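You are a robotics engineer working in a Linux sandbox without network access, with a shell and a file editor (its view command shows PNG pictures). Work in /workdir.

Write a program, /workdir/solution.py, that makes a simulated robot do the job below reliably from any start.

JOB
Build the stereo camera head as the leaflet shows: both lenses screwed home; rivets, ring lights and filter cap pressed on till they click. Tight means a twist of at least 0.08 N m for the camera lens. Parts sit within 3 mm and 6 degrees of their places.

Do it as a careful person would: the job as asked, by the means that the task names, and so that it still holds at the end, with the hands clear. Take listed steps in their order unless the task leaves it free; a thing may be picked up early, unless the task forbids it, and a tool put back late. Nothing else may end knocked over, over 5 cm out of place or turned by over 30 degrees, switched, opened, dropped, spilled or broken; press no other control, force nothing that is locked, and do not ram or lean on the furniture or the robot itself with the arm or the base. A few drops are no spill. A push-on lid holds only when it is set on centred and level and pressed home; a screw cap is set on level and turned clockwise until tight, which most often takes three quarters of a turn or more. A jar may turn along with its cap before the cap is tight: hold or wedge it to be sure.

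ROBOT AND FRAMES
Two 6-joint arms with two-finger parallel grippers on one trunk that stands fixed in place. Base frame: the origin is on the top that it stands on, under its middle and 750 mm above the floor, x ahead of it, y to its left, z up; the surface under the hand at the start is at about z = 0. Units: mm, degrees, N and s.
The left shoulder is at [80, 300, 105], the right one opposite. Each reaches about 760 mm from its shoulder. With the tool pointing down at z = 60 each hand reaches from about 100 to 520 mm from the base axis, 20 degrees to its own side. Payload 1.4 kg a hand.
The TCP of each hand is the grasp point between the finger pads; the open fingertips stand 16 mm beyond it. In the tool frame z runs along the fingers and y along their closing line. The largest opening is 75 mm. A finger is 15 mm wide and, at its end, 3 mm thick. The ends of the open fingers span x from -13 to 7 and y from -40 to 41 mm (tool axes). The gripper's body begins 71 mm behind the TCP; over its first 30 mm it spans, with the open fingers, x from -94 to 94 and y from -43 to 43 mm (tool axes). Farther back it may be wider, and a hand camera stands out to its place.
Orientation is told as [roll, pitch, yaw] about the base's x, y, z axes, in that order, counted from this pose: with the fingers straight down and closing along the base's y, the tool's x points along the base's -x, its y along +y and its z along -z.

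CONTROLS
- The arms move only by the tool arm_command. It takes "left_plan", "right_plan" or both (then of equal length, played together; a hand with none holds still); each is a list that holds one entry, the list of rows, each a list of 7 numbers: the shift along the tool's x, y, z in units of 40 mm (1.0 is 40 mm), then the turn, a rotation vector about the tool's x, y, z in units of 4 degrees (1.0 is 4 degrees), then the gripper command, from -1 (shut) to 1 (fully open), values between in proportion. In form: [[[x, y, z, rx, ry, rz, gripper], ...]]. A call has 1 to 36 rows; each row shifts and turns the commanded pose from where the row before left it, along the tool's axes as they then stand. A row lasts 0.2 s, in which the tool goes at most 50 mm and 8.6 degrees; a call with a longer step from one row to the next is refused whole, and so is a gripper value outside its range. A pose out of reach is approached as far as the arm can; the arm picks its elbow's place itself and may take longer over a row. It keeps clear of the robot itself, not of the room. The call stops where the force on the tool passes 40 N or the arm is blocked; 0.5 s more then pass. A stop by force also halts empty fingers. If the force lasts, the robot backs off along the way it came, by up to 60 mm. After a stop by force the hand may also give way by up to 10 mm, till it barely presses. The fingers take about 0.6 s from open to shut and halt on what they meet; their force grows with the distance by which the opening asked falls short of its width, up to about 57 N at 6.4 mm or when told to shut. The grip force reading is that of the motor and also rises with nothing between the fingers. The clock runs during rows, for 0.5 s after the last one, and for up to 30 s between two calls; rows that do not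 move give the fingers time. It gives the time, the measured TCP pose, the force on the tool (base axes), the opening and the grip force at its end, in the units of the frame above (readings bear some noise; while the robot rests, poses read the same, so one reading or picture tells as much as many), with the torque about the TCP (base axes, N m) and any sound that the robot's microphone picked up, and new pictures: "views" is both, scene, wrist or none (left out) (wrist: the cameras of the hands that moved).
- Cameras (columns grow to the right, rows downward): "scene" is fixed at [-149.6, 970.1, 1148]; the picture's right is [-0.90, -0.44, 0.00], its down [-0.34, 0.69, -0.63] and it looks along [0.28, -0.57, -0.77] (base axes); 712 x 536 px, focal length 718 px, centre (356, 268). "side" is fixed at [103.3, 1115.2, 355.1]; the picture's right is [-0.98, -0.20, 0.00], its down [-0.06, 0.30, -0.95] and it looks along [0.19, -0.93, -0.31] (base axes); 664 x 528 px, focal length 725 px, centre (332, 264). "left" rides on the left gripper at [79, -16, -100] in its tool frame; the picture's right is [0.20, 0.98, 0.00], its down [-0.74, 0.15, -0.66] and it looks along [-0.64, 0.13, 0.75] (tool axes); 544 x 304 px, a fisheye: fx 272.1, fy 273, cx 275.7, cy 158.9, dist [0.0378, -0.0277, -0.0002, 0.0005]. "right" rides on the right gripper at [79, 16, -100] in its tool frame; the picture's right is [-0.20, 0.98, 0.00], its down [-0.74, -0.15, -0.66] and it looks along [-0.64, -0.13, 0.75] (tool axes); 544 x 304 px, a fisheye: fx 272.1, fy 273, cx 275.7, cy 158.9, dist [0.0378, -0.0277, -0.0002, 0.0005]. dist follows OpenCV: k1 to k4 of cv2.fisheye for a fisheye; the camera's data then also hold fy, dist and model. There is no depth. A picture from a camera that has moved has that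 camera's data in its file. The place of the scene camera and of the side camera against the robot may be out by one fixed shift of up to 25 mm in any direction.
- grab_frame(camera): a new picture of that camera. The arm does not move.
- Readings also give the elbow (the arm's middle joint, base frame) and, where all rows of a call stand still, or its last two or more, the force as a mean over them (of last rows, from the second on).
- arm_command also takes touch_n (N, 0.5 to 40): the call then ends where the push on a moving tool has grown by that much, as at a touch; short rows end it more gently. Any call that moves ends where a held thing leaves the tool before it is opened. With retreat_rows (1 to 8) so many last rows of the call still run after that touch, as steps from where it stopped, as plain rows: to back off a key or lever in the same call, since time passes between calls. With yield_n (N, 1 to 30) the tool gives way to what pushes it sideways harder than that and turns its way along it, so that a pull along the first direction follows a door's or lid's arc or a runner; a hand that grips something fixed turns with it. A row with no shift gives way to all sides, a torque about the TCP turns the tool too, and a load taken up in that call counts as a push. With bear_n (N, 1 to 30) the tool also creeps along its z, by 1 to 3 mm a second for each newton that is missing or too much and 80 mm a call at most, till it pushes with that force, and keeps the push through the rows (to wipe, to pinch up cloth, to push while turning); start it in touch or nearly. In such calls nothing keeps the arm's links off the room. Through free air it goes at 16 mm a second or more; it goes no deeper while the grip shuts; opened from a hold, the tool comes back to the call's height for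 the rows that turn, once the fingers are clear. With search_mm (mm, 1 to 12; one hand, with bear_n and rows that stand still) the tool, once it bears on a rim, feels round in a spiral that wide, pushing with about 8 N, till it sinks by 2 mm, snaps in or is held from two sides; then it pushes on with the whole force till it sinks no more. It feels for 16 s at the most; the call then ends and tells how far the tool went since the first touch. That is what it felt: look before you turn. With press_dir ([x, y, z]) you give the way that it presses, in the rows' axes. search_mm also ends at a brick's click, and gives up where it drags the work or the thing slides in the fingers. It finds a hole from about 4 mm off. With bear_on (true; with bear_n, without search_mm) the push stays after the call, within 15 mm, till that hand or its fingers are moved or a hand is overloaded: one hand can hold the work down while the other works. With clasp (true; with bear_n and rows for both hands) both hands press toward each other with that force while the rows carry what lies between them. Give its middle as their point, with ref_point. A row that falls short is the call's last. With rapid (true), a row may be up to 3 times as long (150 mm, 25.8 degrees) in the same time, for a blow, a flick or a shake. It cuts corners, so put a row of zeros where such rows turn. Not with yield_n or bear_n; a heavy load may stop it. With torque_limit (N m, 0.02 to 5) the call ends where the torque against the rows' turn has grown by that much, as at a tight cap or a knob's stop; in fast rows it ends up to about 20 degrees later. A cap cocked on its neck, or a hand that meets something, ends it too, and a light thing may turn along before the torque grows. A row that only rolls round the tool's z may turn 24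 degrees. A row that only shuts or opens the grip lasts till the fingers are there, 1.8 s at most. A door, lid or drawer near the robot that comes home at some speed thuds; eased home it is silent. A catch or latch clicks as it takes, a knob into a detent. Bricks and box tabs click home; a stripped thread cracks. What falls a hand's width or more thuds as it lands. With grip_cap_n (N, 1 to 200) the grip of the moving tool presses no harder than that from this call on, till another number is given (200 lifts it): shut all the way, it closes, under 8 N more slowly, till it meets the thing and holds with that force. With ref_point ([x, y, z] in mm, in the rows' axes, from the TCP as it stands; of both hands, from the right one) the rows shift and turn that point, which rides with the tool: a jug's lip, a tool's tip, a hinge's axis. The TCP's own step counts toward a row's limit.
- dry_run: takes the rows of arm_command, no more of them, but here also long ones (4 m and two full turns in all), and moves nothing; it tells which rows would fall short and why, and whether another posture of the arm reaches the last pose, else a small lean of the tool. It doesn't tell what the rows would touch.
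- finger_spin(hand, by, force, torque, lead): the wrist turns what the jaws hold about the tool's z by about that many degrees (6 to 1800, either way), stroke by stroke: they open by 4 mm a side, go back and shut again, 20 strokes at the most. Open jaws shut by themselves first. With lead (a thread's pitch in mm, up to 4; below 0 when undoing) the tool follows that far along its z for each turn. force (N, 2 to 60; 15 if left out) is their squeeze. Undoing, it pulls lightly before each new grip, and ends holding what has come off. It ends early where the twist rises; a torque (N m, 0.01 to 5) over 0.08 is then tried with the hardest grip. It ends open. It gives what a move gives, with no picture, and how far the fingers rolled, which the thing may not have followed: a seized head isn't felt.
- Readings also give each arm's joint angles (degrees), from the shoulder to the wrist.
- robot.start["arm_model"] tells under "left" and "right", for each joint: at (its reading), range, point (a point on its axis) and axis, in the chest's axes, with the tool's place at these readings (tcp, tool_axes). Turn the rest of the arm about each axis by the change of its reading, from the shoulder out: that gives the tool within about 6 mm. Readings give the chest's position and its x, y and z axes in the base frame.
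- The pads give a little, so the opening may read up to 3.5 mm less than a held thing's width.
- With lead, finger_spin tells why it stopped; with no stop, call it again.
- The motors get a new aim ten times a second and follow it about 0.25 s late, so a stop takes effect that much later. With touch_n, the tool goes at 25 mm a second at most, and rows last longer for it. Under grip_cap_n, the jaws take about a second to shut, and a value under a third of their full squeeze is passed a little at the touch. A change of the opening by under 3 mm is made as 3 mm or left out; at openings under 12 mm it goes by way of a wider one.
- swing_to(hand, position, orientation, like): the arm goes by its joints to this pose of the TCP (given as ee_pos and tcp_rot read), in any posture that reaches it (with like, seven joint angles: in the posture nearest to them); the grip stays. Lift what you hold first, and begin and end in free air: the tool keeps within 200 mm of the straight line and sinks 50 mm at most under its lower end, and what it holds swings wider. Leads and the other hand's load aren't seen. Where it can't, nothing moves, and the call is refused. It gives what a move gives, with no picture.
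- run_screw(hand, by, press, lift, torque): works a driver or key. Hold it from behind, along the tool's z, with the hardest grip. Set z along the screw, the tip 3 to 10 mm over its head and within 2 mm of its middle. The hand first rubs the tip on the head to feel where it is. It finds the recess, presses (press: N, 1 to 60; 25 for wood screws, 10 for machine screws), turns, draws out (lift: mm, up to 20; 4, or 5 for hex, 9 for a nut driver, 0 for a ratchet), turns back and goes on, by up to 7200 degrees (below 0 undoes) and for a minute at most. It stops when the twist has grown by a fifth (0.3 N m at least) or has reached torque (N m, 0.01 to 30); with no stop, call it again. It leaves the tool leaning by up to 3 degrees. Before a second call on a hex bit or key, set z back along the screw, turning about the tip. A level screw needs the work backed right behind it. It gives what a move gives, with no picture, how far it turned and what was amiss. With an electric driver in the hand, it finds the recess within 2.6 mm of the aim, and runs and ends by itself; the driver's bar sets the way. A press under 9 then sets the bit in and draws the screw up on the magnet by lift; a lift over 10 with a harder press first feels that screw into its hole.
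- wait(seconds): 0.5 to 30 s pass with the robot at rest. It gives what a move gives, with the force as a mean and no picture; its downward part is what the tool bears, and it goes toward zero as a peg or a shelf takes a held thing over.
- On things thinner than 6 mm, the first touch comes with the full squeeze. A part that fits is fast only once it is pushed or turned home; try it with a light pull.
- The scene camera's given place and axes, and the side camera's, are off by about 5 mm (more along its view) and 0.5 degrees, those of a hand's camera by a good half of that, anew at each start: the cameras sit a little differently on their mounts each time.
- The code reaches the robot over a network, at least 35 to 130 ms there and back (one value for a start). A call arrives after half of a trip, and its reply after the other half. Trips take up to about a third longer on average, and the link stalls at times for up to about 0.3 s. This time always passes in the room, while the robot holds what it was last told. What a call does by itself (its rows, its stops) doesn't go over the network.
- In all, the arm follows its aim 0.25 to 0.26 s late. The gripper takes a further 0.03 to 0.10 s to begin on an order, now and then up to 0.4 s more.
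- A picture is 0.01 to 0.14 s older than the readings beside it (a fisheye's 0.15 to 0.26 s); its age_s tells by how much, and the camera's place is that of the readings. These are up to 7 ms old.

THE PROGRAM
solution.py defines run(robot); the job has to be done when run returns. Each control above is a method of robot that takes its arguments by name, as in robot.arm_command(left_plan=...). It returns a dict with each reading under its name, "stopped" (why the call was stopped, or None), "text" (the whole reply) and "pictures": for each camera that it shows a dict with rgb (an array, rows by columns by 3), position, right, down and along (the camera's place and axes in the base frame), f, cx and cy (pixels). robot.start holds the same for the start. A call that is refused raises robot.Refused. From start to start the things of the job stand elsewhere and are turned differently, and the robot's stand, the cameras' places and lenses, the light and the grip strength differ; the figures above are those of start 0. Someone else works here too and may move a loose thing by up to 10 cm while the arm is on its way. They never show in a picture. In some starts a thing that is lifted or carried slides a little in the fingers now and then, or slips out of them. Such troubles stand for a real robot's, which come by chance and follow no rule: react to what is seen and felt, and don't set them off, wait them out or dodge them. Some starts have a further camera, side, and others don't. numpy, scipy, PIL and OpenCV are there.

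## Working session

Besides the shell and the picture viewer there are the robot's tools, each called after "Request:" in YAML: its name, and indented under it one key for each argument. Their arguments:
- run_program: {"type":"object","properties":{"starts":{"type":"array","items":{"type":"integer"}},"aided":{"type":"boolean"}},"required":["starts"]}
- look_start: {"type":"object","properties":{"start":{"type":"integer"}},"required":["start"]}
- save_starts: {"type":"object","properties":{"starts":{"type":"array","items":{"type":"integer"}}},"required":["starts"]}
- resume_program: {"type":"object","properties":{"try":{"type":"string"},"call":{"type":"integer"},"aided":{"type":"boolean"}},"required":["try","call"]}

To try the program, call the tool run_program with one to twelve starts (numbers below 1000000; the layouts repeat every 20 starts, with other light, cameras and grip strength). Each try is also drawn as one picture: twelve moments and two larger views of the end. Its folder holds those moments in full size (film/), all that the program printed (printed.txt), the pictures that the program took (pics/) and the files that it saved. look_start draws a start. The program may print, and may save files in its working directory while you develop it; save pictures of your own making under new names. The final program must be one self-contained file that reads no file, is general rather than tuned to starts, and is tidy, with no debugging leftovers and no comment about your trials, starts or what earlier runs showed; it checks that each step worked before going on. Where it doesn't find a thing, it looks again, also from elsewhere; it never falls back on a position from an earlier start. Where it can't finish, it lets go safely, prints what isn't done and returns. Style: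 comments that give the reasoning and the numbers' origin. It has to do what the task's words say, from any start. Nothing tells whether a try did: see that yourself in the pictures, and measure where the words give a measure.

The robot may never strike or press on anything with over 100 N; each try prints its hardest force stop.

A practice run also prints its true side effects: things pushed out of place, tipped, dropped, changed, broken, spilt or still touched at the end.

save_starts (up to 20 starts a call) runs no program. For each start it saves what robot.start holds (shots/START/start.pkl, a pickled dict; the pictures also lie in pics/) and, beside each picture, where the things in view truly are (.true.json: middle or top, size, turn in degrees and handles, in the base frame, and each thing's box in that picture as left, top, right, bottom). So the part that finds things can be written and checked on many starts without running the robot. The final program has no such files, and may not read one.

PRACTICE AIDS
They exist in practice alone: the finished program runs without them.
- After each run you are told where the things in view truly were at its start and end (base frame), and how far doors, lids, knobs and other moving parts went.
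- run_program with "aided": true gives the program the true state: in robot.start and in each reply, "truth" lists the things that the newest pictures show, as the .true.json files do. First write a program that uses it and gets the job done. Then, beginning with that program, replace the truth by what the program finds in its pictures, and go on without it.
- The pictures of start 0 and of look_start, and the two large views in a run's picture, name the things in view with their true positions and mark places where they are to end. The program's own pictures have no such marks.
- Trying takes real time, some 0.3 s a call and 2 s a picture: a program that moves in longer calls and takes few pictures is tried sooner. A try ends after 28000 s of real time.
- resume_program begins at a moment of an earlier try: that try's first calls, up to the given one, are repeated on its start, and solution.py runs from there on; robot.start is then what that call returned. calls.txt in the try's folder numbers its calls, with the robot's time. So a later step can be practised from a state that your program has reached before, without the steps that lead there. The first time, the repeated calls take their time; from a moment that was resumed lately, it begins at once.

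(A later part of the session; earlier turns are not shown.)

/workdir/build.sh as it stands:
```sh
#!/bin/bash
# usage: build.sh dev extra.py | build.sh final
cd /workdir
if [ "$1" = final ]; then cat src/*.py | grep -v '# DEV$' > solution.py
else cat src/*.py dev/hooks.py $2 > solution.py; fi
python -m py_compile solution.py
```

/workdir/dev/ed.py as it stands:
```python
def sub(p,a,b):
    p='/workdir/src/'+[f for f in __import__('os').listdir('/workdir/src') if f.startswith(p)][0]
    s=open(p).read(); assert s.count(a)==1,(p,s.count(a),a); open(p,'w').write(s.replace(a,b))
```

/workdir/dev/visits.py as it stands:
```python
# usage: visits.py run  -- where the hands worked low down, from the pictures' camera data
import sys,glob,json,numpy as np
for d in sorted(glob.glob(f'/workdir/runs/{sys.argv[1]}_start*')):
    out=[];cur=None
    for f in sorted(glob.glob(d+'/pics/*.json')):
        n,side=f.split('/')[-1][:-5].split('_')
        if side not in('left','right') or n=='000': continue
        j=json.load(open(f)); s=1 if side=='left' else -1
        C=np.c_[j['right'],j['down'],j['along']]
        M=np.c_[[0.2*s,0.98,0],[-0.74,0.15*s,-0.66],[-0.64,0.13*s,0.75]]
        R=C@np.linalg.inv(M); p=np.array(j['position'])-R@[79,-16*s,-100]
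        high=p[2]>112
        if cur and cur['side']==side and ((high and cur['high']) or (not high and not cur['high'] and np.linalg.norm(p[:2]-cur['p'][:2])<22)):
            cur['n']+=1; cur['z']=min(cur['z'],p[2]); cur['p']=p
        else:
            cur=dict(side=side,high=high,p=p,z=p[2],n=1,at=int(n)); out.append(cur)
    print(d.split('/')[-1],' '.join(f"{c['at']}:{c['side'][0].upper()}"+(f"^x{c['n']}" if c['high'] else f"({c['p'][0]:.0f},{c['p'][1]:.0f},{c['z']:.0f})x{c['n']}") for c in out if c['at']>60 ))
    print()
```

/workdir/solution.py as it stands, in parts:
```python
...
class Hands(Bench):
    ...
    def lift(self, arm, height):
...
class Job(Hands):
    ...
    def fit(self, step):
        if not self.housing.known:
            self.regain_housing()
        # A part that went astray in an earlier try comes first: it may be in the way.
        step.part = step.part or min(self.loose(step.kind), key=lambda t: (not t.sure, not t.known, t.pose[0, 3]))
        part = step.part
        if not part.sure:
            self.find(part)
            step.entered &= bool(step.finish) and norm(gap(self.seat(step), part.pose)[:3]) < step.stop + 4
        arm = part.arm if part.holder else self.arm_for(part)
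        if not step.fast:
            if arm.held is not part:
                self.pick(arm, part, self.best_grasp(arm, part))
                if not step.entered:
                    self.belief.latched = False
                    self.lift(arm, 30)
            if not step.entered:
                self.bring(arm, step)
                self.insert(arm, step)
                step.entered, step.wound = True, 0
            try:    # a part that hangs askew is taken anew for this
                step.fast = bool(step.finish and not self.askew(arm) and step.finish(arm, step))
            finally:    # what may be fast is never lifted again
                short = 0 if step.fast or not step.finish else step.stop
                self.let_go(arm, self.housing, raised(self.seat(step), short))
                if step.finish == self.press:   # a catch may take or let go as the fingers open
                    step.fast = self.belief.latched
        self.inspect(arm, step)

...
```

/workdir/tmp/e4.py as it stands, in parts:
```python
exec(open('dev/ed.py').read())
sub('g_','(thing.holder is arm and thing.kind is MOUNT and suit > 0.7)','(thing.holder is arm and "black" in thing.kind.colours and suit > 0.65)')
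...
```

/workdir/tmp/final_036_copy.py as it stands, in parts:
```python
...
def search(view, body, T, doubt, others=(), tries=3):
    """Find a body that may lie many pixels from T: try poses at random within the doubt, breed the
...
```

```bash
cd /workdir; cp src_036/i_job.py src/i_job.py; grep -n -E "heard|PLACED|SETBACK|bear|gripped" runs/025_start44/log.txt | awk '$2>=478 && $2<=560' | cut -c1-150; python - <<'E'
import glob,re,collections
C=collections.defaultdict(collections.Counter)
for f in sorted(glob.glob('runs/0[23]*_start*/log.txt')):
    if int(f[5:8])<29: continue
    last=None
    for l in open(f):
        m=re.search(r' bear (\d+)',l)
        if m: last=int(m.group(1))
        m=re.search(r'PLACED (.*?) (True|False|None) \[(.*?)\]',l)
        if m and last: C[m.group(1)][(last,float(m.group(3).split()[2])>1)]+=1; last=None
for k,v in C.items(): print(k,sorted(v.items()))
E
python dev/visits.py 037 | cut -c1-1500
```

```text
822: 480   796 bear 8 [-0.3  -0.1   0.2  -0.43  0.02  0.21] [-0.71, -0.41, 6.33]
823: 481   798 bear 12 [ 0.49 -0.49 -0.53  0.22 -0.46  0.  ] [0.03, -0.38, 11.27]
824: 482   799   !! arm_command  heard: snap
825: 482   799 bear 16 [-0.09 -0.29 -2.35 -0.55  0.29  0.11] [-1.17, -1.68, 14.26]
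826: 483   801   !! arm_command  heard: pop
837: 486   804 PLACED rivet True [-0.07  0.25 -0.   -0.14 -0.03  0.  ] 29.80
838: 486   804 SETBACK the rivet doesn't sit right
882: 499   824 gripped 13.50 50.20
883: 500   826 bear 8 [-0.31  0.81 -1.96 -0.15  0.12  0.21] [-0.02, -0.61, 7.44]
884: 501   828 bear 12 [ 0.03  0.75 -2.51  0.12 -0.01  0.1 ] [0.86, 1.16, 13.92]
885: 502   830   !! arm_command  heard: snap
886: 502   830 bear 16 [-0.05  1.07 -3.93  0.21 -0.05  0.1 ] [0.52, 0.42, 14.14]
897: 506   834 PLACED rivet True [-0.09  0.31 -0.11 -0.17  0.09  0.  ] 29.69
918: 517   850 gripped 13.50 50.00
973: 534   880 bear 8 [-0.61  0.1  -0.02  0.09  0.16 -0.09] [0.02, -0.94, 5.49]
974: 535   882 bear 12 [-0.96  0.28 -0.7   0.06  0.26  0.01] [0.33, -0.14, 9.96]
975: 536   884   !! arm_command  heard: snap
976: 536   884 bear 16 [-1.69  0.21 -1.97 -0.06  0.33  0.01] [-0.14, 0.04, 14.4]
988: 540   888 PLACED rivet True [ 0.13  0.35 -0.08 -0.17 -0.02  0.  ] 29.72
1034: 548   901 gripped 13.40 49.90
rivet [((12, False), 18), ((16, False), 126), ((20, False), 7), ((28, True), 1)]
filter cap [((8, False), 4), ((12, False), 20), ((16, False), 4), ((20, False), 5), ((24, False), 3), ((28, False), 1), ((28, True), 2)]
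ring light [((16, False), 3), ((20, False), 56), ((24, False), 15)]
037_start108 64:R^x11 105:L(265,119,37)x4 116:L(217,41,57)x2 120:L(185,-28,57)x2 131:L(337,497,33)x4 143:L(223,159,46)x2 153:L^x2 159:L(310,321,25)x4 172:L(247,-42,47)x4 186:L(305,413,25)x4 199:L(160,-91,50)x5 216:L(246,369,21)x4 229:L(249,-42,50)x5 249:L(251,299,21)x4 261:L(160,-91,53)x5 280:L(240,435,30)x4 292:L(204,-65,48)x5 310:L(223,160,22)x4 322:L(197,-57,103)x1 324:L(222,-102,70)x5 349:R(267,-252,40)x4 361:R(278,11,66)x5 398:R(269,-299,39)x4 408:R(154,-135,67)x8 452:R(272,-347,39)x4 462:R(310,-45,65)x10 510:R(274,-396,39)x4 522:R(125,-77,67)x6 549:R(350,-258,32)x4 560:R(263,-34,79)x6 633:R(351,-325,30)x5 647:R(177,-87,80)x5 713:R(354,-385,19)x4 724:R(216,-61,68)x5 747:R^x1 749:R(216,-63,68)x3 761:R(416,-267,21)x4 772:R(260,-37,66)x5 796:R(418,-359,20)x4 808:R^x1 812:R(174,-87,66)x3

037_start111 65:R^x11 106:L(253,88,39)x4 118:L(192,13,56)x1 121:L(180,52,55)x1 123:L(119,-19,54)x2 135:L(302,421,39)x4 149:L(301,201,48)x2 158:L(300,456,26)x4 169:L(176,21,45)x5 184:L(299,546,27)x5 199:L(152,-79,48)x6 217:L(238,440,23)x4 230:L(176,23,50)x5 247:L(236,507,24)x4 258:L(152,-76,52)x5 276:L(234,574,30)x4 288:L(163,-29,47)x6 311:L(220,203,23)x4 322:L(170,-30,98)x1 324:L(122,-19,67)x5 358:R(261,-139,40)x4 368:R(151,77,73)x4 386:R(264,-189,41)x4 398:R(178,-113,67)x4 417:R(266,-240,39)x4 427:R(218,63,71)x5 450:R(268,-290,39)x4 462:R(114,-100,69)x5 484:R(342,-150,32)x4 494:R(176,32,85)x4 552:R^x1 555:R(345,-216,32)x4 566:R(156,-70,82)x6 640:R(348,-279,20)x5 653:R(166,-18,71)x6 680:R(408,-158,23)x4 692:R^x1 694:R(177,32,72)x4 712:R(412,-255,22)x4 722:R^x1 724:R(156,-66,69)x3

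037_start112 64:R^x11 107:L(238,90,40)x4 119:L(201,8,59)x1 121:L(233,41,58)x1 123:L(204,-45,58)x2 134:L(300,577,28)x4 146:L(175,15,45)x4 162:L(305,486,27)x4 175:L(158,-85,47)x5 193:L(241,537,23)x4 205:L(176,18,50)x5 224:L(242,469,24)x4 234:L(157,-85,53)x5 254:L(233,604,31)x4 267:L(164,-37,46)x4 284:L(361,587,39)x4 295:L(153,-37,98)x1 298:L(205,-44,68)x5 318:R(267,-262,41)x4 329:R(151,78,73)x6 355:R(267,-212,41)x4 367:R(186,-113,69)x6 394:R(270,-160,41)x4 405:R(216,66,70)x5 426:R(269,-109,41)x4 437:R(120,-101,68)x5 458:R(351,-193,32)x4 468:R(177,32,82)x5 538:R^x1 541:R(350,-127,34)x4 553:R(162,-66,82)x6 624:R(350,-258,22)x4 635:R(170,-16,69)x5 659:R(415,-238,22)x4 670:R^x1 674:R(178,34,69)x4 692:R(419,-142,23)x4 702:R^x1 706:R(160,-68,68)x6

037_start115 63:R^x11 105:L(179,174,40)x4 116:L(156,98,59)x2 121:L(130,3,60)x2 132:L(299,516,27)x5 147:L(186,34,45)x5 166:L(299,605,29)x5 181:L(155,-60,47)x4 196:L(234,501,70)x1 199:L(267,498,24)x4 211:L(186,36,50)x6 231:L(238,564,24)x4 243:L(155,-58,52)x5 262:L(238,630,34)x4 276:L(170,-12,48)x6 301:L(371,535,42)x4 314:L(159,-9,101)x1 316:L(206,-23,67)x6 350:R(260,-239,39)x4 360:R(162,90,70)x8 403:R(260,-188,39)x4 414:R(165,-101,66)x5 439:R(261,-136,42)x4 451:R(223,70,71)x6 477:R(260,-84,41)x4 488:R(101,-79,67)x5 509:R(343,-170,32)x4 520:R(184,41,83)x5 584:R(341,-105,33)x5 598:R(147,-55,82)x6 670:R(341,-234,20)x4 680:R(165,-6,68)x5 699:R(406,-214,22)x4 709:R^x1 713:R(180,43,69)x5 736:R(407,-118,21)x5 749:R(147,-52,66)x5

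037_start117 65:R^x11 107:L(190,215,40)x4 118:L(157,94,58)x2 123:L(125,-21,60)x2 135:L(294,626,40)x4 149:L(307,191,51)x2 159:L^x1 162:L(301,488,28)x5 178:L(189,12,45)x5 196:L(302,582,29)x4 208:L(147,-84,49)x6 230:L(238,543,25)x4 242:L(190,11,50)x5 259:L(236,474,24)x4 271:L(147,-83,52)x4 285:L(233,607,32)x5 300:L(166,-40,49)x5 319:L(226,192,23)x5 333:L(174,-43,102)x1 335:L(126,-25,70)x4 362:R(262,-106,41)x4 373:R(182,59,65)x6 401:R(266,-155,40)x4 411:R(167,-126,67)x6 440:R(269,-202,40)x4 450:R(242,43,68)x6 477:R(271,-250,40)x4 489:R(109,-103,67)x5 513:R(344,-117,30)x5 527:R(195,14,80)x8 606:R^x1 609:R(346,-182,29)x4 621:R(156,-79,78)x6 684:R(350,-242,18)x4 696:R(173,-31,65)x6 716:R(408,-123,21)x5 730:R^x1 735:R(194,13,68)x4 754:R(415,-218,20)x4 764:R^x1 767:R(153,-79,66)x5

037_start118 62:R^x11 104:L(180,61,38)x5 119:L(151,18,58)x2 124:L(123,-37,59)x2 136:L(314,378,45)x4 149:L(307,184,47)x2 158:L^x1 162:L(304,514,27)x4 173:L(186,1,48)x5 193:L(308,419,26)x4 205:L(154,-93,51)x5 224:L(243,473,23)x5 238:L(187,1,53)x5 256:L(245,401,22)x4 268:L(152,-96,54)x5 284:L(236,545,34)x4 295:L(164,-48,47)x6 314:L(223,184,22)x5 327:L(173,-53,101)x1 329:L(124,-37,69)x4 358:R(265,-218,40)x4 370:R(170,76,71)x8 409:R(268,-269,40)x4 420:R(183,-115,68)x6 446:R(273,-321,40)x4 457:R(233,58,70)x6 483:R(277,-374,39)x4 495:R(118,-95,67)x4 516:R(349,-229,31)x4 527:R(190,28,82)x6 597:R(354,-296,31)x4 609:R(162,-67,81)x5 670:R(359,-363,22)x4 682:R(176,-20,69)x5 702:R(413,-235,22)x4 714:R^x1 716:R(190,28,71)x4 733:R(421,-334,22)x5 745:R^x1 749:R(163,-68,68)x3

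037_start119 62:R^x11 104:L(213,157,41)x4 115:L(172,77,59)x2 120:L(130,-1,59)x2 132:L(289,523,41)x4 146:L(292,224,47)x2 155:L^x2 161:L(297,576,28)x5 175:L(183,35,46)x6 199:L(312,490,27)x4 212:L(153,-58,46)x6 236:L(243,526,25)x4 248:L(185,35,50)x5 268:L(252,462,23)x4 279:L(150,-58,51)x5 299:L(233,588,30)x4 312:L(168,-11,49)x6 333:L(212,224,23)x4 344:L(176,-18,97)x1 346:L(132,-1,68)x6 377:R(258,-133,41)x4 388:R(166,63,68)x5 409:R(262,-181,41)x4 421:R(162,-123,68)x4 440:R(265,-228,40)x4 450:R(227,47,68)x5 471:R(272,-274,41)x4 481:R(104,-106,71)x6 512:R(339,-140,31)x4 523:R(188,14,82)x6 593:R(343,-205,30)x5 608:R(154,-81,81)x6 676:R(349,-264,20)x4 686:R(167,-29,70)x6 712:R(405,-146,21)x5 724:R^x1 728:R(182,18,70)x4 747:R(412,-239,21)x5 762:R^x1 766:R(149,-75,70)x4

037_start121 65:R^x11 106:L(319,54,39)x4 118:L(287,6,56)x1 121:L(257,-17,58)x1 123:L(229,-71,58)x2 134:L(274,452,40)x4 147:L(247,185,47)x2 156:L(251,519,28)x4 168:L(272,-25,48)x5 187:L(255,431,28)x4 200:L(176,-31,49)x5 217:L(189,477,24)x5 232:L(271,-27,54)x5 251:L(195,411,25)x4 262:L(174,-30,54)x5 284:L(183,541,30)x5 300:L(224,-30,51)x7 325:L(245,185,24)x4 337:L(222,-37,100)x1 339:L(223,16,67)x6 365:R(217,-292,42)x5 380:R(308,17,67)x5 408:R(220,-244,42)x4 419:R(129,-55,68)x4 438:R(219,-190,40)x4 450:R(311,-50,65)x5 471:R(216,-139,41)x4 483:R(124,11,67)x6 510:R(302,-225,31)x5 524:R(269,-18,81)x6 600:R(300,-153,32)x4 611:R(173,-24,80)x6 680:R(298,-288,22)x4 692:R(218,-21,67)x6 715:R(365,-268,24)x4 726:R^x1 730:R(269,-19,68)x4 747:R(363,-166,23)x4 758:R^x1 763:R(167,-19,68)x4

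037_start125 65:R^x11 108:L(331,175,39)x4 119:L(272,62,60)x1 122:L(286,84,57)x1 124:L(230,-35,59)x2 135:L(296,533,28)x4 147:L(210,38,45)x5 164:L(299,622,31)x5 179:L(175,-59,48)x4 193:L(232,517,26)x4 205:L(206,39,49)x6 227:L(235,584,26)x4 239:L(174,-58,52)x4 253:L(227,642,35)x4 266:L(192,-22,49)x5 284:L(324,660,44)x5 298:L(183,-19,101)x1 300:L(232,-31,69)x4 323:R(264,-223,39)x4 334:R(185,84,67)x6 361:R(264,-175,38)x4 373:R(188,-106,65)x7 405:R(268,-126,39)x4 416:R(244,64,65)x5 438:R(272,-77,40)x4 448:R(127,-87,66)x5 469:R(348,-161,30)x4 481:R(207,39,81)x5 548:R(352,-95,31)x5 561:R(169,-58,81)x6 637:R(344,-222,19)x4 647:R(188,-10,67)x6 671:R(411,-206,20)x4 681:R^x1 685:R(204,37,68)x4 703:R^x2 709:R(416,-110,20)x5 722:R^x1 726:R(170,-58,65)x3

037_start134 63:R^x11 104:L(192,303,37)x4 116:L(182,199,56)x1 118:L(231,224,57)x1 121:L(223,119,56)x2 131:L(293,516,40)x4 144:L(307,265,46)x2 153:L^x2 160:L(308,636,29)x5 175:L(253,63,45)x4 189:L(308,545,27)x4 202:L(160,100,45)x4 215:L(245,594,24)x5 230:L(254,62,48)x5 248:L(246,528,25)x4 260:L(160,96,50)x4 276:L(245,661,32)x4 288:L(212,78,44)x5 303:L(227,267,22)x5 318:L(213,87,98)x1 320:L(197,42,67)x6 355:R(272,-92,42)x4 366:R(300,94,69)x4 384:R(269,-39,43)x4 395:R(104,102,72)x6 423:R(274,-145,41)x4 433:R(282,34,67)x6 459:R(276,-198,41)x4 470:R(127,157,72)x4 488:R(352,-52,35)x4 499:R(254,77,82)x4 563:R^x1 566:R(357,-120,36)x4 578:R(152,120,86)x4 640:R(359,-184,24)x4 651:R(201,100,74)x5 675:R^x1 677:R(203,97,71)x3 691:R(420,-63,26)x4 701:R^x1 705:R(253,76,69)x5 727:R(423,-161,24)x4 738:R^x1 742:R(151,118,74)x7

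037_start144 63:R^x11 104:L(266,289,89)x1 109:L^x1 112:L(238,306,42)x4 123:L(229,146,56)x2 127:L(209,-25,55)x2 138:L(305,556,32)x4 150:L(163,13,49)x5 169:L(306,469,32)x4 180:L(256,22,48)x5 195:L(246,512,26)x4 206:L(161,12,52)x4 220:L(243,449,26)x5 235:L(256,22,52)x5 255:L(244,570,33)x4 267:L(209,18,49)x5 285:L(354,513,42)x5 299:L(206,8,99)x1 301:L(204,57,70)x7 351:R(262,-110,41)x4 361:R(101,-29,67)x5 385:R(261,-161,40)x4 397:R(276,49,66)x6 422:R(262,-215,41)x4 433:R(93,37,68)x5 454:R(264,-267,41)x4 465:R(286,-16,66)x6 496:R(346,-122,33)x4 507:R(141,8,81)x6 577:R(345,-193,33)x5 591:R(237,9,81)x6 662:R(345,-259,20)x5 675:R(190,8,67)x6 700:R(410,-136,24)x4 710:R^x1 713:R(140,9,69)x4 731:R(412,-234,23)x4 741:R^x1 745:R(242,15,67)x4

037_start145 64:R^x11 107:L(275,173,38)x4 118:L(247,67,57)x2 123:L(211,-56,57)x2 134:L(297,532,27)x4 146:L(203,17,46)x5 162:L(297,623,30)x4 175:L(152,-72,49)x4 190:L(235,519,24)x4 203:L(203,17,49)x5 222:L(236,584,25)x4 234:L(154,-69,52)x5 252:L(230,645,34)x4 265:L(175,-36,50)x8 305:L(325,659,44)x4 318:L(167,-35,103)x1 320:L(210,-54,70)x4 346:R(264,-222,40)x4 358:R(191,70,70)x5 382:R(265,-176,40)x4 393:R(153,-120,66)x5 415:R(269,-126,40)x4 425:R(244,40,69)x5 448:R(272,-78,41)x5 463:R(98,-88,68)x5 482:R(348,-161,31)x4 492:R(196,17,81)x6 557:R(352,-94,32)x4 568:R(146,-68,81)x6 632:R(344,-221,20)x4 644:R(172,-25,67)x5 661:R(411,-206,21)x4 673:R^x1 676:R(194,19,68)x4 697:R^x2 703:R(417,-110,20)x6 719:R^x1 722:R(146,-70,67)x4
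```

```bash
cd /workdir; python - <<'E'
exec(open('dev/ed.py').read())
sub('i_','''                if not step.entered:
                    self.belief.latched = False
                    self.lift(arm, 30)
''','''                if not step.entered:
                    self.lift(arm, 30)
''')
sub('i_','''                step.entered, step.wound = True, 0
''','''                step.entered, step.wound = True, 0
                self.belief.latched = False     # nothing has been pressed yet: a click so far was another part's
''')
E
diff -r src_036 src; ./build.sh final; cp solution.py tmp/final_039.py; cp -r src src_039; diff tmp/final_036.py solution.py; sed -n 1,40p solution.py; grep -n -i -E "#.*\b(start [0-9]|starts|trial|tries showed|run [0-9]|debug)" solution.py; grep -n -E "log\(|checkpoint|snap\(|open\(" solution.py; awk 'length>120' solution.py | wc -l
```

```text
diff -r src_036/i_job.py src/i_job.py
393d392
<                     self.belief.latched = False
400a400
>                 self.belief.latched = False     # nothing has been pressed yet: a click so far was another part's
1954d1953
<                     self.belief.latched = False
1959a1959
>                 self.belief.latched = False     # nothing has been pressed yet: a click so far was another part's
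"""Builds the stereo camera head in the leaflet's order: sensor boards, lens mounts, dot projector,
face plate, rivets, lenses, filter cap, ring lights.

The parts have about half a mm of play, and the arms' readings are off by several. So the hand
cameras steer every move: models of the parts are fitted to the edges in their pictures, the held
part and the housing in the same one, and a filter learns the arms' errors from those fits.
The housing is first carried to where both arms reach it. Each part is then picked up, lined up
just over its place, lowered, pressed till it clicks or screwed till it is tight, and looked at.
A step that fails raises Setback, and is begun again from whatever is then seen.
"""
import copy
import math
import re

import cv2
import numpy as np
from scipy.spatial.transform import Rotation

# ---------------------------------------------------------------------------------------------
# Poses are 4 x 4 matrices in mm. A "twist" is a shift in mm and a turn in degrees.
# ---------------------------------------------------------------------------------------------

FINGERS_DOWN = np.diag([-1.0, 1.0, -1.0])   # the tool's axes at roll = pitch = yaw = 0
UP = np.array([0.0, 0.0, 1.0])


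def turn(vector):
    """Rotation matrix of a rotation vector in degrees."""
    return cv2.Rodrigues(np.radians(np.asarray(vector, float)))[0]


def turn_of(R):
    """Rotation vector in degrees of a rotation matrix."""
    return np.degrees(Rotation.from_matrix(R).as_rotvec())


def frame(p=(0, 0, 0), R=np.eye(3)):
    T = np.eye(4)
    T[:3, :3], T[:3, 3] = R, p
    return T
393:            r, g, b = np.log((cv2.GaussianBlur(self.rgb, (0, 0), 1.2) + 6) / (self.white + 6)).transpose(2, 0, 1)
0
```

Request:
run_program:
  starts: [120,122,123,126,127,128,129,130,131,132,133,135]

```text
start 120: the program ran to its end; ended at 1148 s after 670 calls; force stops 0; side effects: none; picture: runs/039_start120/film.png
truly, at the start (base frame, mm): camera housing middle [296.0, 160.0, 21.0], turned 28.0 degrees; dot projector middle [246.0, 643.0, 25.0], turned -94.0 degrees; face plate middle [398.0, 579.0, 28.0], turned 74.0 degrees; sensor board middle [306.0, 616.0, 18.0], turned -94.0 degrees; lens mount middle [242.0, 579.0, 17.0], turned -94.0 degrees; sensor board middle [301.0, 526.0, 18.0], turned -94.0 degrees; lens mount middle [238.0, 513.0, 17.0], turned -94.0 degrees; push rivet middle [270.0, -108.0, 21.0], turned -91.0 degrees; push rivet middle [269.0, -158.0, 21.0], turned -91.0 degrees; push rivet middle [269.0, -208.0, 21.0], turned -91.0 degrees; push rivet middle [268.0, -258.0, 21.0], turned -91.0 degrees; camera lens middle [352.0, -124.0, 22.0], turned -91.0 degrees; camera lens middle [351.0, -190.0, 22.0], turned -91.0 degrees; ring light middle [418.0, -137.0, 10.0], turned -91.0 degrees; ring light middle [417.0, -233.0, 10.0], turned -91.0 degrees; filter cap middle [350.0, -252.0, 12.0], turned -91.0 degrees
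truly, at the end (base frame, mm): camera housing middle [182.0, -32.0, 21.0], turned 59.0 degrees; dot projector middle [183.0, -32.0, 39.0], turned 149.0 degrees; face plate middle [182.0, -31.0, 52.0], turned -121.0 degrees; sensor board middle [156.0, -75.0, 28.0], turned -121.0 degrees; lens mount middle [156.0, -74.0, 42.0], turned -123.0 degrees; sensor board middle [209.0, 11.0, 28.0], turned -122.0 degrees; lens mount middle [208.0, 11.0, 42.0], turned -122.0 degrees; push rivet middle [107.0, -92.0, 44.0], turned -46.0 degrees; push rivet middle [257.0, 28.0, 44.0], turned -75.0 degrees; push rivet middle [163.0, -126.0, 44.0], turned -47.0 degrees; push rivet middle [202.0, 62.0, 44.0], turned -48.0 degrees; camera lens middle [156.0, -74.0, 65.0], turned -109.0 degrees; camera lens middle [208.0, 11.0, 65.0], turned -107.0 degrees; ring light middle [156.0, -74.0, 52.0], turned -108.0 degrees; ring light middle [208.0, 11.0, 52.0], turned -109.0 degrees; filter cap middle [183.0, -32.0, 54.0], turned -18.0 degrees
The camera head is built.

start 122: the program ran to its end; ended at 1233 s after 715 calls; force stops 0; side effects: none; picture: runs/039_start122/film.png
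truly, at the start (base frame, mm): camera housing middle [212.0, 142.0, 21.0], turned -136.0 degrees; dot projector middle [245.0, 558.0, 25.0], turned -90.0 degrees; face plate middle [416.0, 570.0, 25.0], turned -92.0 degrees; sensor board middle [307.0, 535.0, 18.0], turned -90.0 degrees; lens mount middle [245.0, 494.0, 17.0], turned -90.0 degrees; sensor board middle [307.0, 445.0, 18.0], turned -90.0 degrees; lens mount middle [245.0, 428.0, 17.0], turned -90.0 degrees; push rivet middle [271.0, -146.0, 21.0], turned -90.0 degrees; push rivet middle [271.0, -196.0, 21.0], turned -90.0 degrees; push rivet middle [270.0, -246.0, 21.0], turned -90.0 degrees; push rivet middle [270.0, -296.0, 21.0], turned -90.0 degrees; camera lens middle [353.0, -161.0, 22.0], turned -90.0 degrees; camera lens middle [352.0, -227.0, 22.0], turned -90.0 degrees; ring light middle [419.0, -173.0, 10.0], turned -90.0 degrees; ring light middle [418.0, -269.0, 10.0], turned -90.0 degrees; filter cap middle [352.0, -289.0, 12.0], turned -90.0 degrees
truly, at the end (base frame, mm): camera housing middle [219.0, -46.0, 21.0], turned -151.0 degrees; dot projector middle [219.0, -46.0, 39.0], turned 120.0 degrees; face plate middle [220.0, -46.0, 52.0], turned 29.0 degrees; sensor board middle [176.0, -71.0, 28.0], turned -152.0 degrees; lens mount middle [176.0, -71.0, 42.0], turned -152.0 degrees; sensor board middle [263.0, -21.0, 28.0], turned -149.0 degrees; lens mount middle [263.0, -21.0, 42.0], turned -150.0 degrees; push rivet middle [125.0, -62.0, 44.0], turned -60.0 degrees; push rivet middle [314.0, -30.0, 44.0], turned -62.0 degrees; push rivet middle [157.0, -119.0, 44.0], turned -47.0 degrees; push rivet middle [282.0, 27.0, 44.0], turned -77.0 degrees; camera lens middle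 [176.0, -71.0, 65.0], turned -108.0 degrees; camera lens middle [263.0, -21.0, 65.0], turned -121.0 degrees; ring light middle [176.0, -70.0, 52.0], turned -107.0 degrees; ring light middle [263.0, -21.0, 52.0], turned -33.0 degrees; filter cap middle [219.0, -46.0, 54.0], turned -49.0 degrees
The camera head is built.

start 123: the program ran to its end; ended at 1352 s after 786 calls; force stops 0; side effects: none; picture: runs/039_start123/film.png
truly, at the start (base frame, mm): camera housing middle [222.0, 79.0, 21.0], turned -159.0 degrees; dot projector middle [240.0, 460.0, 25.0], turned -93.0 degrees; face plate middle [380.0, 388.0, 28.0], turned 124.0 degrees; sensor board middle [300.0, 434.0, 18.0], turned -92.0 degrees; lens mount middle [237.0, 396.0, 17.0], turned -93.0 degrees; sensor board middle [296.0, 344.0, 18.0], turned -93.0 degrees; lens mount middle [234.0, 330.0, 17.0], turned -93.0 degrees; push rivet middle [277.0, -273.0, 21.0], turned -95.0 degrees; push rivet middle [273.0, -322.0, 21.0], turned -95.0 degrees; push rivet middle [269.0, -372.0, 21.0], turned -95.0 degrees; push rivet middle [265.0, -422.0, 21.0], turned -95.0 degrees; camera lens middle [358.0, -294.0, 22.0], turned -95.0 degrees; camera lens middle [352.0, -360.0, 22.0], turned -95.0 degrees; ring light middle [422.0, -311.0, 10.0], turned -95.0 degrees; ring light middle [415.0, -407.0, 10.0], turned -95.0 degrees; filter cap middle [347.0, -422.0, 12.0], turned -95.0 degrees
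truly, at the end (base frame, mm): camera housing middle [223.0, -44.0, 21.0], turned -159.0 degrees; dot projector middle [223.0, -44.0, 39.0], turned -159.0 degrees; face plate middle [223.0, -44.0, 52.0], turned -160.0 degrees; sensor board middle [176.0, -61.0, 28.0], turned -159.0 degrees; lens mount middle [270.0, -26.0, 42.0], turned -159.0 degrees; sensor board middle [270.0, -26.0, 28.0], turned -159.0 degrees; lens mount middle [176.0, -61.0, 42.0], turned -161.0 degrees; push rivet middle [127.0, -45.0, 44.0], turned -16.0 degrees; push rivet middle [319.0, -42.0, 44.0], turned -48.0 degrees; push rivet middle [150.0, -106.0, 44.0], turned -15.0 degrees; push rivet middle [296.0, 19.0, 44.0], turned -30.0 degrees; camera lens middle [176.0, -61.0, 65.0], turned -35.0 degrees; camera lens middle [270.0, -26.0, 65.0], turned -45.0 degrees; ring light middle [176.0, -61.0, 52.0], turned -30.0 degrees; ring light middle [270.0, -26.0, 52.0], turned 30.0 degrees; filter cap middle [223.0, -44.0, 54.0], turned 0.0 degrees
The camera head is built.

start 126: the program ran to its end; ended at 1217 s after 682 calls; force stops 0; side effects: none; picture: runs/039_start126/film.png
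truly, at the start (base frame, mm): camera housing middle [248.0, 75.0, 21.0], turned 19.0 degrees; dot projector middle [250.0, 544.0, 25.0], turned -94.0 degrees; face plate middle [397.0, 523.0, 26.0], turned 120.0 degrees; sensor board middle [311.0, 517.0, 18.0], turned -94.0 degrees; lens mount middle [246.0, 480.0, 17.0], turned -94.0 degrees; sensor board middle [305.0, 427.0, 18.0], turned -94.0 degrees; lens mount middle [242.0, 414.0, 17.0], turned -94.0 degrees; push rivet middle [271.0, -150.0, 21.0], turned -93.0 degrees; push rivet middle [269.0, -200.0, 21.0], turned -93.0 degrees; push rivet middle [266.0, -250.0, 21.0], turned -93.0 degrees; push rivet middle [263.0, -300.0, 21.0], turned -93.0 degrees; camera lens middle [352.0, -170.0, 22.0], turned -93.0 degrees; camera lens middle [349.0, -236.0, 22.0], turned -93.0 degrees; ring light middle [418.0, -185.0, 10.0], turned -93.0 degrees; ring light middle [413.0, -281.0, 10.0], turned -93.0 degrees; filter cap middle [346.0, -297.0, 12.0], turned -93.0 degrees
truly, at the end (base frame, mm): camera housing middle [214.0, -51.0, 21.0], turned 20.0 degrees; dot projector middle [215.0, -51.0, 39.0], turned 110.0 degrees; face plate middle [214.0, -51.0, 52.0], turned 20.0 degrees; sensor board middle [167.0, -67.0, 28.0], turned -162.0 degrees; lens mount middle [167.0, -68.0, 42.0], turned -162.0 degrees; sensor board middle [262.0, -34.0, 28.0], turned -161.0 degrees; lens mount middle [262.0, -33.0, 42.0], turned -162.0 degrees; push rivet middle [118.0, -50.0, 44.0], turned -55.0 degrees; push rivet middle [310.0, -51.0, 44.0], turned -73.0 degrees; push rivet middle [140.0, -112.0, 44.0], turned -42.0 degrees; push rivet middle [288.0, 10.0, 44.0], turned -103.0 degrees; camera lens middle [167.0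, -68.0, 65.0], turned -104.0 degrees; camera lens middle [262.0, -33.0, 65.0], turned -119.0 degrees; ring light middle [167.0, -67.0, 52.0], turned -102.0 degrees; ring light middle [261.0, -34.0, 52.0], turned -43.0 degrees; filter cap middle [215.0, -51.0, 54.0], turned -56.0 degrees
The camera head is built.

start 127: the program ran to its end; ended at 1217 s after 707 calls; force stops 0; side effects: none; picture: runs/039_start127/film.png
truly, at the start (base frame, mm): camera housing middle [223.0, 98.0, 21.0], turned 91.0 degrees; dot projector middle [234.0, 572.0, 25.0], turned -90.0 degrees; face plate middle [310.0, 406.0, 24.0], turned 89.0 degrees; sensor board middle [296.0, 549.0, 18.0], turned -90.0 degrees; lens mount middle [234.0, 508.0, 17.0], turned -90.0 degrees; sensor board middle [295.0, 459.0, 19.0], turned -90.0 degrees; lens mount middle [233.0, 442.0, 17.0], turned -90.0 degrees; push rivet middle [265.0, -155.0, 21.0], turned -90.0 degrees; push rivet middle [265.0, -205.0, 21.0], turned -90.0 degrees; push rivet middle [265.0, -255.0, 21.0], turned -90.0 degrees; push rivet middle [265.0, -305.0, 21.0], turned -90.0 degrees; camera lens middle [347.0, -170.0, 22.0], turned -90.0 degrees; camera lens middle [347.0, -236.0, 22.0], turned -90.0 degrees; ring light middle [413.0, -182.0, 10.0], turned -90.0 degrees; ring light middle [413.0, -278.0, 10.0], turned -90.0 degrees; filter cap middle [347.0, -298.0, 12.0], turned -90.0 degrees
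truly, at the end (base frame, mm): camera housing middle [177.0, -26.0, 21.0], turned 76.0 degrees; dot projector middle [177.0, -25.0, 39.0], turned 76.0 degrees; face plate middle [178.0, -25.0, 52.0], turned -104.0 degrees; sensor board middle [190.0, 22.0, 28.0], turned -104.0 degrees; lens mount middle [190.0, 23.0, 42.0], turned -105.0 degrees; sensor board middle [165.0, -75.0, 28.0], turned -105.0 degrees; lens mount middle [165.0, -74.0, 42.0], turned -106.0 degrees; push rivet middle [168.0, 70.0, 44.0], turned -56.0 degrees; push rivet middle [187.0, -121.0, 44.0], turned -59.0 degrees; push rivet middle [231.0, 54.0, 44.0], turned -43.0 degrees; push rivet middle [124.0, -105.0, 44.0], turned -15.0 degrees; camera lens middle [190.0, 23.0, 65.0], turned -76.0 degrees; camera lens middle [165.0, -74.0, 65.0], turned -32.0 degrees; ring light middle [190.0, 23.0, 52.0], turned -104.0 degrees; ring light middle [165.0, -74.0, 52.0], turned -30.0 degrees; filter cap middle [177.0, -25.0, 54.0], turned -14.0 degrees
The camera head is built.

start 128: the program ran to its end; ended at 1353 s after 777 calls; force stops 0; side effects: none; picture: runs/039_start128/film.png
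truly, at the start (base frame, mm): camera housing middle [262.0, 87.0, 21.0], turned 179.0 degrees; dot projector middle [242.0, 430.0, 25.0], turned -87.0 degrees; face plate middle [375.0, 466.0, 24.0], turned 58.0 degrees; sensor board middle [305.0, 410.0, 19.0], turned -87.0 degrees; lens mount middle [245.0, 366.0, 17.0], turned -87.0 degrees; sensor board middle [309.0, 320.0, 18.0], turned -87.0 degrees; lens mount middle [248.0, 300.0, 17.0], turned -87.0 degrees; push rivet middle [265.0, -248.0, 21.0], turned -86.0 degrees; push rivet middle [269.0, -298.0, 21.0], turned -86.0 degrees; push rivet middle [272.0, -348.0, 21.0], turned -86.0 degrees; push rivet middle [275.0, -398.0, 21.0], turned -86.0 degrees; camera lens middle [348.0, -258.0, 22.0], turned -86.0 degrees; camera lens middle [352.0, -324.0, 22.0], turned -86.0 degrees; ring light middle [415.0, -266.0, 10.0], turned -86.0 degrees; ring light middle [421.0, -361.0, 10.0], turned -86.0 degrees; filter cap middle [356.0, -386.0, 12.0], turned -86.0 degrees
truly, at the end (base frame, mm): camera housing middle [209.0, -54.0, 21.0], turned -151.0 degrees; dot projector middle [209.0, -53.0, 39.0], turned -151.0 degrees; face plate middle [209.0, -53.0, 52.0], turned -151.0 degrees; sensor board middle [166.0, -78.0, 28.0], turned -152.0 degrees; lens mount middle [253.0, -29.0, 42.0], turned -151.0 degrees; sensor board middle [253.0, -29.0, 28.0], turned -151.0 degrees; lens mount middle [165.0, -78.0, 42.0], turned -152.0 degrees; push rivet middle [272.0, 19.0, 44.0], turned -100.0 degrees; push rivet middle [146.0, -126.0, 44.0], turned -22.0 degrees; push rivet middle [304.0, -38.0, 44.0], turned -25.0 degrees; push rivet middle [114.0, -69.0, 44.0], turned 4.0 degrees; camera lens middle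 [253.0, -29.0, 65.0], turned -118.0 degrees; camera lens middle [165.0, -78.0, 65.0], turned -27.0 degrees; ring light middle [253.0, -29.0, 52.0], turned -116.0 degrees; ring light middle [166.0, -78.0, 52.0], turned 66.0 degrees; filter cap middle [209.0, -53.0, 54.0], turned 48.0 degrees
The camera head is built.

start 129: the program ran to its end; ended at 1330 s after 765 calls; force stops 0; side effects: none; picture: runs/039_start129/film.png
truly, at the start (base frame, mm): camera housing middle [244.0, 55.0, 21.0], turned -117.0 degrees; dot projector middle [233.0, 433.0, 25.0], turned -86.0 degrees; face plate middle [396.0, 405.0, 28.0], turned 97.0 degrees; sensor board middle [297.0, 415.0, 18.0], turned -86.0 degrees; lens mount middle [238.0, 370.0, 17.0], turned -86.0 degrees; sensor board middle [304.0, 325.0, 18.0], turned -86.0 degrees; lens mount middle [243.0, 304.0, 17.0], turned -86.0 degrees; push rivet middle [265.0, -255.0, 21.0], turned -90.0 degrees; push rivet middle [265.0, -305.0, 21.0], turned -90.0 degrees; push rivet middle [265.0, -355.0, 21.0], turned -90.0 degrees; push rivet middle [265.0, -405.0, 21.0], turned -90.0 degrees; camera lens middle [347.0, -270.0, 22.0], turned -90.0 degrees; camera lens middle [347.0, -336.0, 22.0], turned -90.0 degrees; ring light middle [413.0, -282.0, 10.0], turned -90.0 degrees; ring light middle [413.0, -378.0, 10.0], turned -90.0 degrees; filter cap middle [347.0, -398.0, 12.0], turned -90.0 degrees
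truly, at the end (base frame, mm): camera housing middle [165.0, -23.0, 21.0], turned -101.0 degrees; dot projector middle [165.0, -23.0, 39.0], turned 169.0 degrees; face plate middle [165.0, -22.0, 52.0], turned -102.0 degrees; sensor board middle [175.0, 26.0, 28.0], turned -103.0 degrees; lens mount middle [175.0, 26.0, 42.0], turned -102.0 degrees; sensor board middle [155.0, -71.0, 28.0], turned -100.0 degrees; lens mount middle [155.0, -72.0, 42.0], turned -103.0 degrees; push rivet middle [151.0, 72.0, 44.0], turned -25.0 degrees; push rivet middle [179.0, -118.0, 44.0], turned -26.0 degrees; push rivet middle [215.0, 60.0, 44.0], turned -26.0 degrees; push rivet middle [115.0, -105.0, 44.0], turned 2.0 degrees; camera lens middle [175.0, 26.0, 65.0], turned -12.0 degrees; camera lens middle [155.0, -72.0, 65.0], turned -28.0 degrees; ring light middle [175.0, 27.0, 52.0], turned -12.0 degrees; ring light middle [155.0, -71.0, 52.0], turned 64.0 degrees; filter cap middle [165.0, -23.0, 54.0], turned 64.0 degrees
The camera head is built.

start 130: the program ran to its end; ended at 1463 s after 818 calls; force stops 0; side effects: none; picture: runs/039_start130/film.png
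truly, at the start (base frame, mm): camera housing middle [267.0, 105.0, 21.0], turned -31.0 degrees; dot projector middle [235.0, 503.0, 25.0], turned -83.0 degrees; face plate middle [395.0, 454.0, 28.0], turned -83.0 degrees; sensor board middle [300.0, 488.0, 18.0], turned -83.0 degrees; lens mount middle [243.0, 440.0, 17.0], turned -83.0 degrees; sensor board middle [311.0, 399.0, 18.0], turned -83.0 degrees; lens mount middle [251.0, 374.0, 17.0], turned -83.0 degrees; push rivet middle [260.0, -182.0, 21.0], turned -90.0 degrees; push rivet middle [260.0, -232.0, 21.0], turned -90.0 degrees; push rivet middle [260.0, -282.0, 21.0], turned -90.0 degrees; push rivet middle [260.0, -332.0, 21.0], turned -90.0 degrees; camera lens middle [342.0, -197.0, 22.0], turned -90.0 degrees; camera lens middle [342.0, -263.0, 22.0], turned -90.0 degrees; ring light middle [408.0, -209.0, 10.0], turned -90.0 degrees; ring light middle [408.0, -305.0, 10.0], turned -90.0 degrees; filter cap middle [342.0, -325.0, 12.0], turned -90.0 degrees
truly, at the end (base frame, mm): camera housing middle [217.0, -61.0, 21.0], turned 29.0 degrees; dot projector middle [217.0, -61.0, 39.0], turned 119.0 degrees; face plate middle [218.0, -60.0, 52.0], turned 29.0 degrees; sensor board middle [174.0, -85.0, 28.0], turned -152.0 degrees; lens mount middle [174.0, -85.0, 42.0], turned -153.0 degrees; sensor board middle [261.0, -36.0, 28.0], turned -149.0 degrees; lens mount middle [261.0, -36.0, 42.0], turned -150.0 degrees; push rivet middle [154.0, -133.0, 44.0], turned -73.0 degrees; push rivet middle [280.0, 12.0, 44.0], turned -86.0 degrees; push rivet middle [123.0, -77.0, 44.0], turned -12.0 degrees; push rivet middle [312.0, -44.0, 44.0], turned -43.0 degrees; camera lens middle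 [174.0, -85.0, 65.0], turned -106.0 degrees; camera lens middle [261.0, -36.0, 65.0], turned -43.0 degrees; ring light middle [174.0, -85.0, 52.0], turned -104.0 degrees; ring light middle [261.0, -36.0, 52.0], turned -44.0 degrees; filter cap middle [217.0, -61.0, 54.0], turned -42.0 degrees
The camera head is built.

start 131: the program ran to its end; ended at 1292 s after 711 calls; force stops 0; side effects: none; picture: runs/039_start131/film.png
truly, at the start (base frame, mm): camera housing middle [278.0, 126.0, 21.0], turned -42.0 degrees; dot projector middle [239.0, 565.0, 25.0], turned -91.0 degrees; face plate middle [344.0, 409.0, 25.0], turned -100.0 degrees; sensor board middle [301.0, 541.0, 18.0], turned -91.0 degrees; lens mount middle [239.0, 501.0, 17.0], turned -91.0 degrees; sensor board middle [300.0, 451.0, 19.0], turned -91.0 degrees; lens mount middle [238.0, 435.0, 17.0], turned -91.0 degrees; push rivet middle [260.0, -140.0, 21.0], turned -87.0 degrees; push rivet middle [262.0, -190.0, 21.0], turned -87.0 degrees; push rivet middle [265.0, -240.0, 21.0], turned -87.0 degrees; push rivet middle [268.0, -290.0, 21.0], turned -87.0 degrees; camera lens middle [343.0, -151.0, 22.0], turned -87.0 degrees; camera lens middle [346.0, -217.0, 22.0], turned -87.0 degrees; ring light middle [409.0, -159.0, 10.0], turned -87.0 degrees; ring light middle [414.0, -255.0, 10.0], turned -87.0 degrees; filter cap middle [349.0, -279.0, 12.0], turned -87.0 degrees
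truly, at the end (base frame, mm): camera housing middle [164.0, -19.0, 21.0], turned -102.0 degrees; dot projector middle [164.0, -19.0, 39.0], turned 78.0 degrees; face plate middle [164.0, -19.0, 52.0], turned 78.0 degrees; sensor board middle [154.0, -67.0, 28.0], turned -102.0 degrees; lens mount middle [154.0, -68.0, 42.0], turned -104.0 degrees; sensor board middle [175.0, 30.0, 28.0], turned -102.0 degrees; lens mount middle [175.0, 31.0, 42.0], turned -103.0 degrees; push rivet middle [151.0, 77.0, 44.0], turned -8.0 degrees; push rivet middle [177.0, -114.0, 44.0], turned -51.0 degrees; push rivet middle [215.0, 63.0, 44.0], turned 10.0 degrees; push rivet middle [114.0, -100.0, 44.0], turned -7.0 degrees; camera lens middle [175.0, 31.0, 65.0], turned -70.0 degrees; camera lens middle [154.0, -68.0, 65.0], turned -102.0 degrees; ring light middle [174.0, 30.0, 52.0], turned -100.0 degrees; ring light middle [154.0, -68.0, 52.0], turned -99.0 degrees; filter cap middle [164.0, -19.0, 54.0], turned -23.0 degrees
The camera head is built.

start 132: the program ran to its end; ended at 1174 s after 678 calls; force stops 0; side effects: none; picture: runs/039_start132/film.png
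truly, at the start (base frame, mm): camera housing middle [226.0, 144.0, 21.0], turned 20.0 degrees; dot projector middle [242.0, 591.0, 25.0], turned -89.0 degrees; face plate middle [405.0, 563.0, 27.0], turned -109.0 degrees; sensor board middle [304.0, 568.0, 18.0], turned -89.0 degrees; lens mount middle [243.0, 527.0, 17.0], turned -89.0 degrees; sensor board middle [305.0, 478.0, 18.0], turned -89.0 degrees; lens mount middle [243.0, 461.0, 17.0], turned -89.0 degrees; push rivet middle [271.0, -113.0, 21.0], turned -91.0 degrees; push rivet middle [270.0, -163.0, 21.0], turned -91.0 degrees; push rivet middle [268.0, -213.0, 21.0], turned -91.0 degrees; push rivet middle [267.0, -263.0, 21.0], turned -91.0 degrees; camera lens middle [353.0, -130.0, 22.0], turned -91.0 degrees; camera lens middle [351.0, -196.0, 22.0], turned -91.0 degrees; ring light middle [418.0, -144.0, 10.0], turned -91.0 degrees; ring light middle [416.0, -240.0, 10.0], turned -91.0 degrees; filter cap middle [349.0, -258.0, 12.0], turned -91.0 degrees
truly, at the end (base frame, mm): camera housing middle [170.0, -22.0, 21.0], turned 80.0 degrees; dot projector middle [169.0, -21.0, 39.0], turned 80.0 degrees; face plate middle [169.0, -22.0, 52.0], turned 80.0 degrees; sensor board middle [179.0, 28.0, 28.0], turned -100.0 degrees; lens mount middle [178.0, 27.0, 42.0], turned -102.0 degrees; sensor board middle [161.0, -71.0, 28.0], turned -102.0 degrees; lens mount middle [161.0, -71.0, 42.0], turned -102.0 degrees; push rivet middle [122.0, -105.0, 44.0], turned -54.0 degrees; push rivet middle [217.0, 62.0, 44.0], turned -101.0 degrees; push rivet middle [186.0, -116.0, 44.0], turned -56.0 degrees; push rivet middle [153.0, 73.0, 44.0], turned -40.0 degrees; camera lens middle [161.0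, -71.0, 65.0], turned -103.0 degrees; camera lens middle [178.0, 27.0, 65.0], turned -102.0 degrees; ring light middle [161.0, -71.0, 52.0], turned -101.0 degrees; ring light middle [177.0, 27.0, 52.0], turned -101.0 degrees; filter cap middle [169.0, -21.0, 54.0], turned -26.0 degrees
The camera head is built.

start 133: the program ran to its end; ended at 1147 s after 666 calls; force stops 0; side effects: none; picture: runs/039_start133/film.png
truly, at the start (base frame, mm): camera housing middle [306.0, 136.0, 21.0], turned 133.0 degrees; dot projector middle [244.0, 588.0, 25.0], turned -89.0 degrees; face plate middle [397.0, 522.0, 28.0], turned -89.0 degrees; sensor board middle [306.0, 566.0, 18.0], turned -89.0 degrees; lens mount middle [245.0, 524.0, 17.0], turned -89.0 degrees; sensor board middle [308.0, 476.0, 18.0], turned -89.0 degrees; lens mount middle [246.0, 458.0, 17.0], turned -89.0 degrees; push rivet middle [266.0, -169.0, 21.0], turned -91.0 degrees; push rivet middle [265.0, -219.0, 21.0], turned -91.0 degrees; push rivet middle [264.0, -269.0, 21.0], turned -91.0 degrees; push rivet middle [264.0, -319.0, 21.0], turned -91.0 degrees; camera lens middle [348.0, -186.0, 22.0], turned -91.0 degrees; camera lens middle [347.0, -252.0, 22.0], turned -91.0 degrees; ring light middle [413.0, -198.0, 10.0], turned -91.0 degrees; ring light middle [412.0, -294.0, 10.0], turned -91.0 degrees; filter cap middle [346.0, -314.0, 12.0], turned -91.0 degrees
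truly, at the end (base frame, mm): camera housing middle [218.0, -57.0, 21.0], turned -152.0 degrees; dot projector middle [218.0, -57.0, 39.0], turned 118.0 degrees; face plate middle [218.0, -57.0, 52.0], turned 29.0 degrees; lens mount middle [173.0, -81.0, 42.0], turned -153.0 degrees; sensor board middle [262.0, -33.0, 28.0], turned -151.0 degrees; lens mount middle [262.0, -33.0, 42.0], turned -151.0 degrees; push rivet middle [313.0, -42.0, 44.0], turned -74.0 degrees; push rivet middle [123.0, -71.0, 44.0], turned -32.0 degrees; push rivet middle [282.0, 15.0, 44.0], turned -34.0 degrees; push rivet middle [154.0, -129.0, 44.0], turned -33.0 degrees; camera lens middle [262.0, -33.0, 65.0], turned -94.0 degrees; camera lens middle [173.0, -81.0, 65.0], turned -32.0 degrees; ring light middle [262.0, -33.0, 52.0], turned -123.0 degrees; ring light middle [174.0, -80.0, 52.0], turned -32.0 degrees; filter cap middle [218.0, -57.0, 54.0], turned -48.0 degrees; sensor tray middle [335.0, 521.0, 9.0], turned -89.0 degrees
The camera head is built.

start 135: the program ran to its end; ended at 1246 s after 712 calls; force stops 0; side effects: none; picture: runs/039_start135/film.png
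truly, at the start (base frame, mm): camera housing middle [220.0, 179.0, 21.0], turned 100.0 degrees; dot projector middle [235.0, 630.0, 25.0], turned -90.0 degrees; face plate middle [409.0, 544.0, 28.0], turned -79.0 degrees; sensor board middle [297.0, 608.0, 18.0], turned -90.0 degrees; lens mount middle [235.0, 566.0, 17.0], turned -90.0 degrees; sensor board middle [298.0, 518.0, 18.0], turned -90.0 degrees; lens mount middle [236.0, 500.0, 17.0], turned -90.0 degrees; push rivet middle [263.0, -92.0, 21.0], turned -91.0 degrees; push rivet middle [262.0, -142.0, 21.0], turned -91.0 degrees; push rivet middle [261.0, -192.0, 21.0], turned -91.0 degrees; push rivet middle [260.0, -242.0, 21.0], turned -91.0 degrees; camera lens middle [345.0, -108.0, 22.0], turned -91.0 degrees; camera lens middle [344.0, -174.0, 22.0], turned -91.0 degrees; ring light middle [411.0, -122.0, 10.0], turned -91.0 degrees; ring light middle [409.0, -218.0, 10.0], turned -91.0 degrees; filter cap middle [342.0, -236.0, 12.0], turned -91.0 degrees
truly, at the end (base frame, mm): camera housing middle [168.0, -18.0, 21.0], turned 71.0 degrees; dot projector middle [167.0, -17.0, 39.0], turned 71.0 degrees; face plate middle [168.0, -17.0, 52.0], turned 71.0 degrees; sensor board middle [184.0, 29.0, 28.0], turned -110.0 degrees; lens mount middle [151.0, -64.0, 42.0], turned -111.0 degrees; sensor board middle [151.0, -66.0, 28.0], turned -110.0 degrees; lens mount middle [184.0, 30.0, 42.0], turned -110.0 degrees; push rivet middle [107.0, -93.0, 44.0], turned -50.0 degrees; push rivet middle [228.0, 57.0, 44.0], turned -65.0 degrees; push rivet middle [169.0, -114.0, 44.0], turned -51.0 degrees; push rivet middle [166.0, 78.0, 44.0], turned -37.0 degrees; camera lens middle [151.0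, -64.0, 65.0], turned -99.0 degrees; camera lens middle [184.0, 30.0, 65.0], turned -83.0 degrees; ring light middle [151.0, -64.0, 52.0], turned -97.0 degrees; ring light middle [184.0, 30.0, 52.0], turned -97.0 degrees; filter cap middle [167.0, -17.0, 54.0], turned -22.0 degrees
The camera head is built.
```

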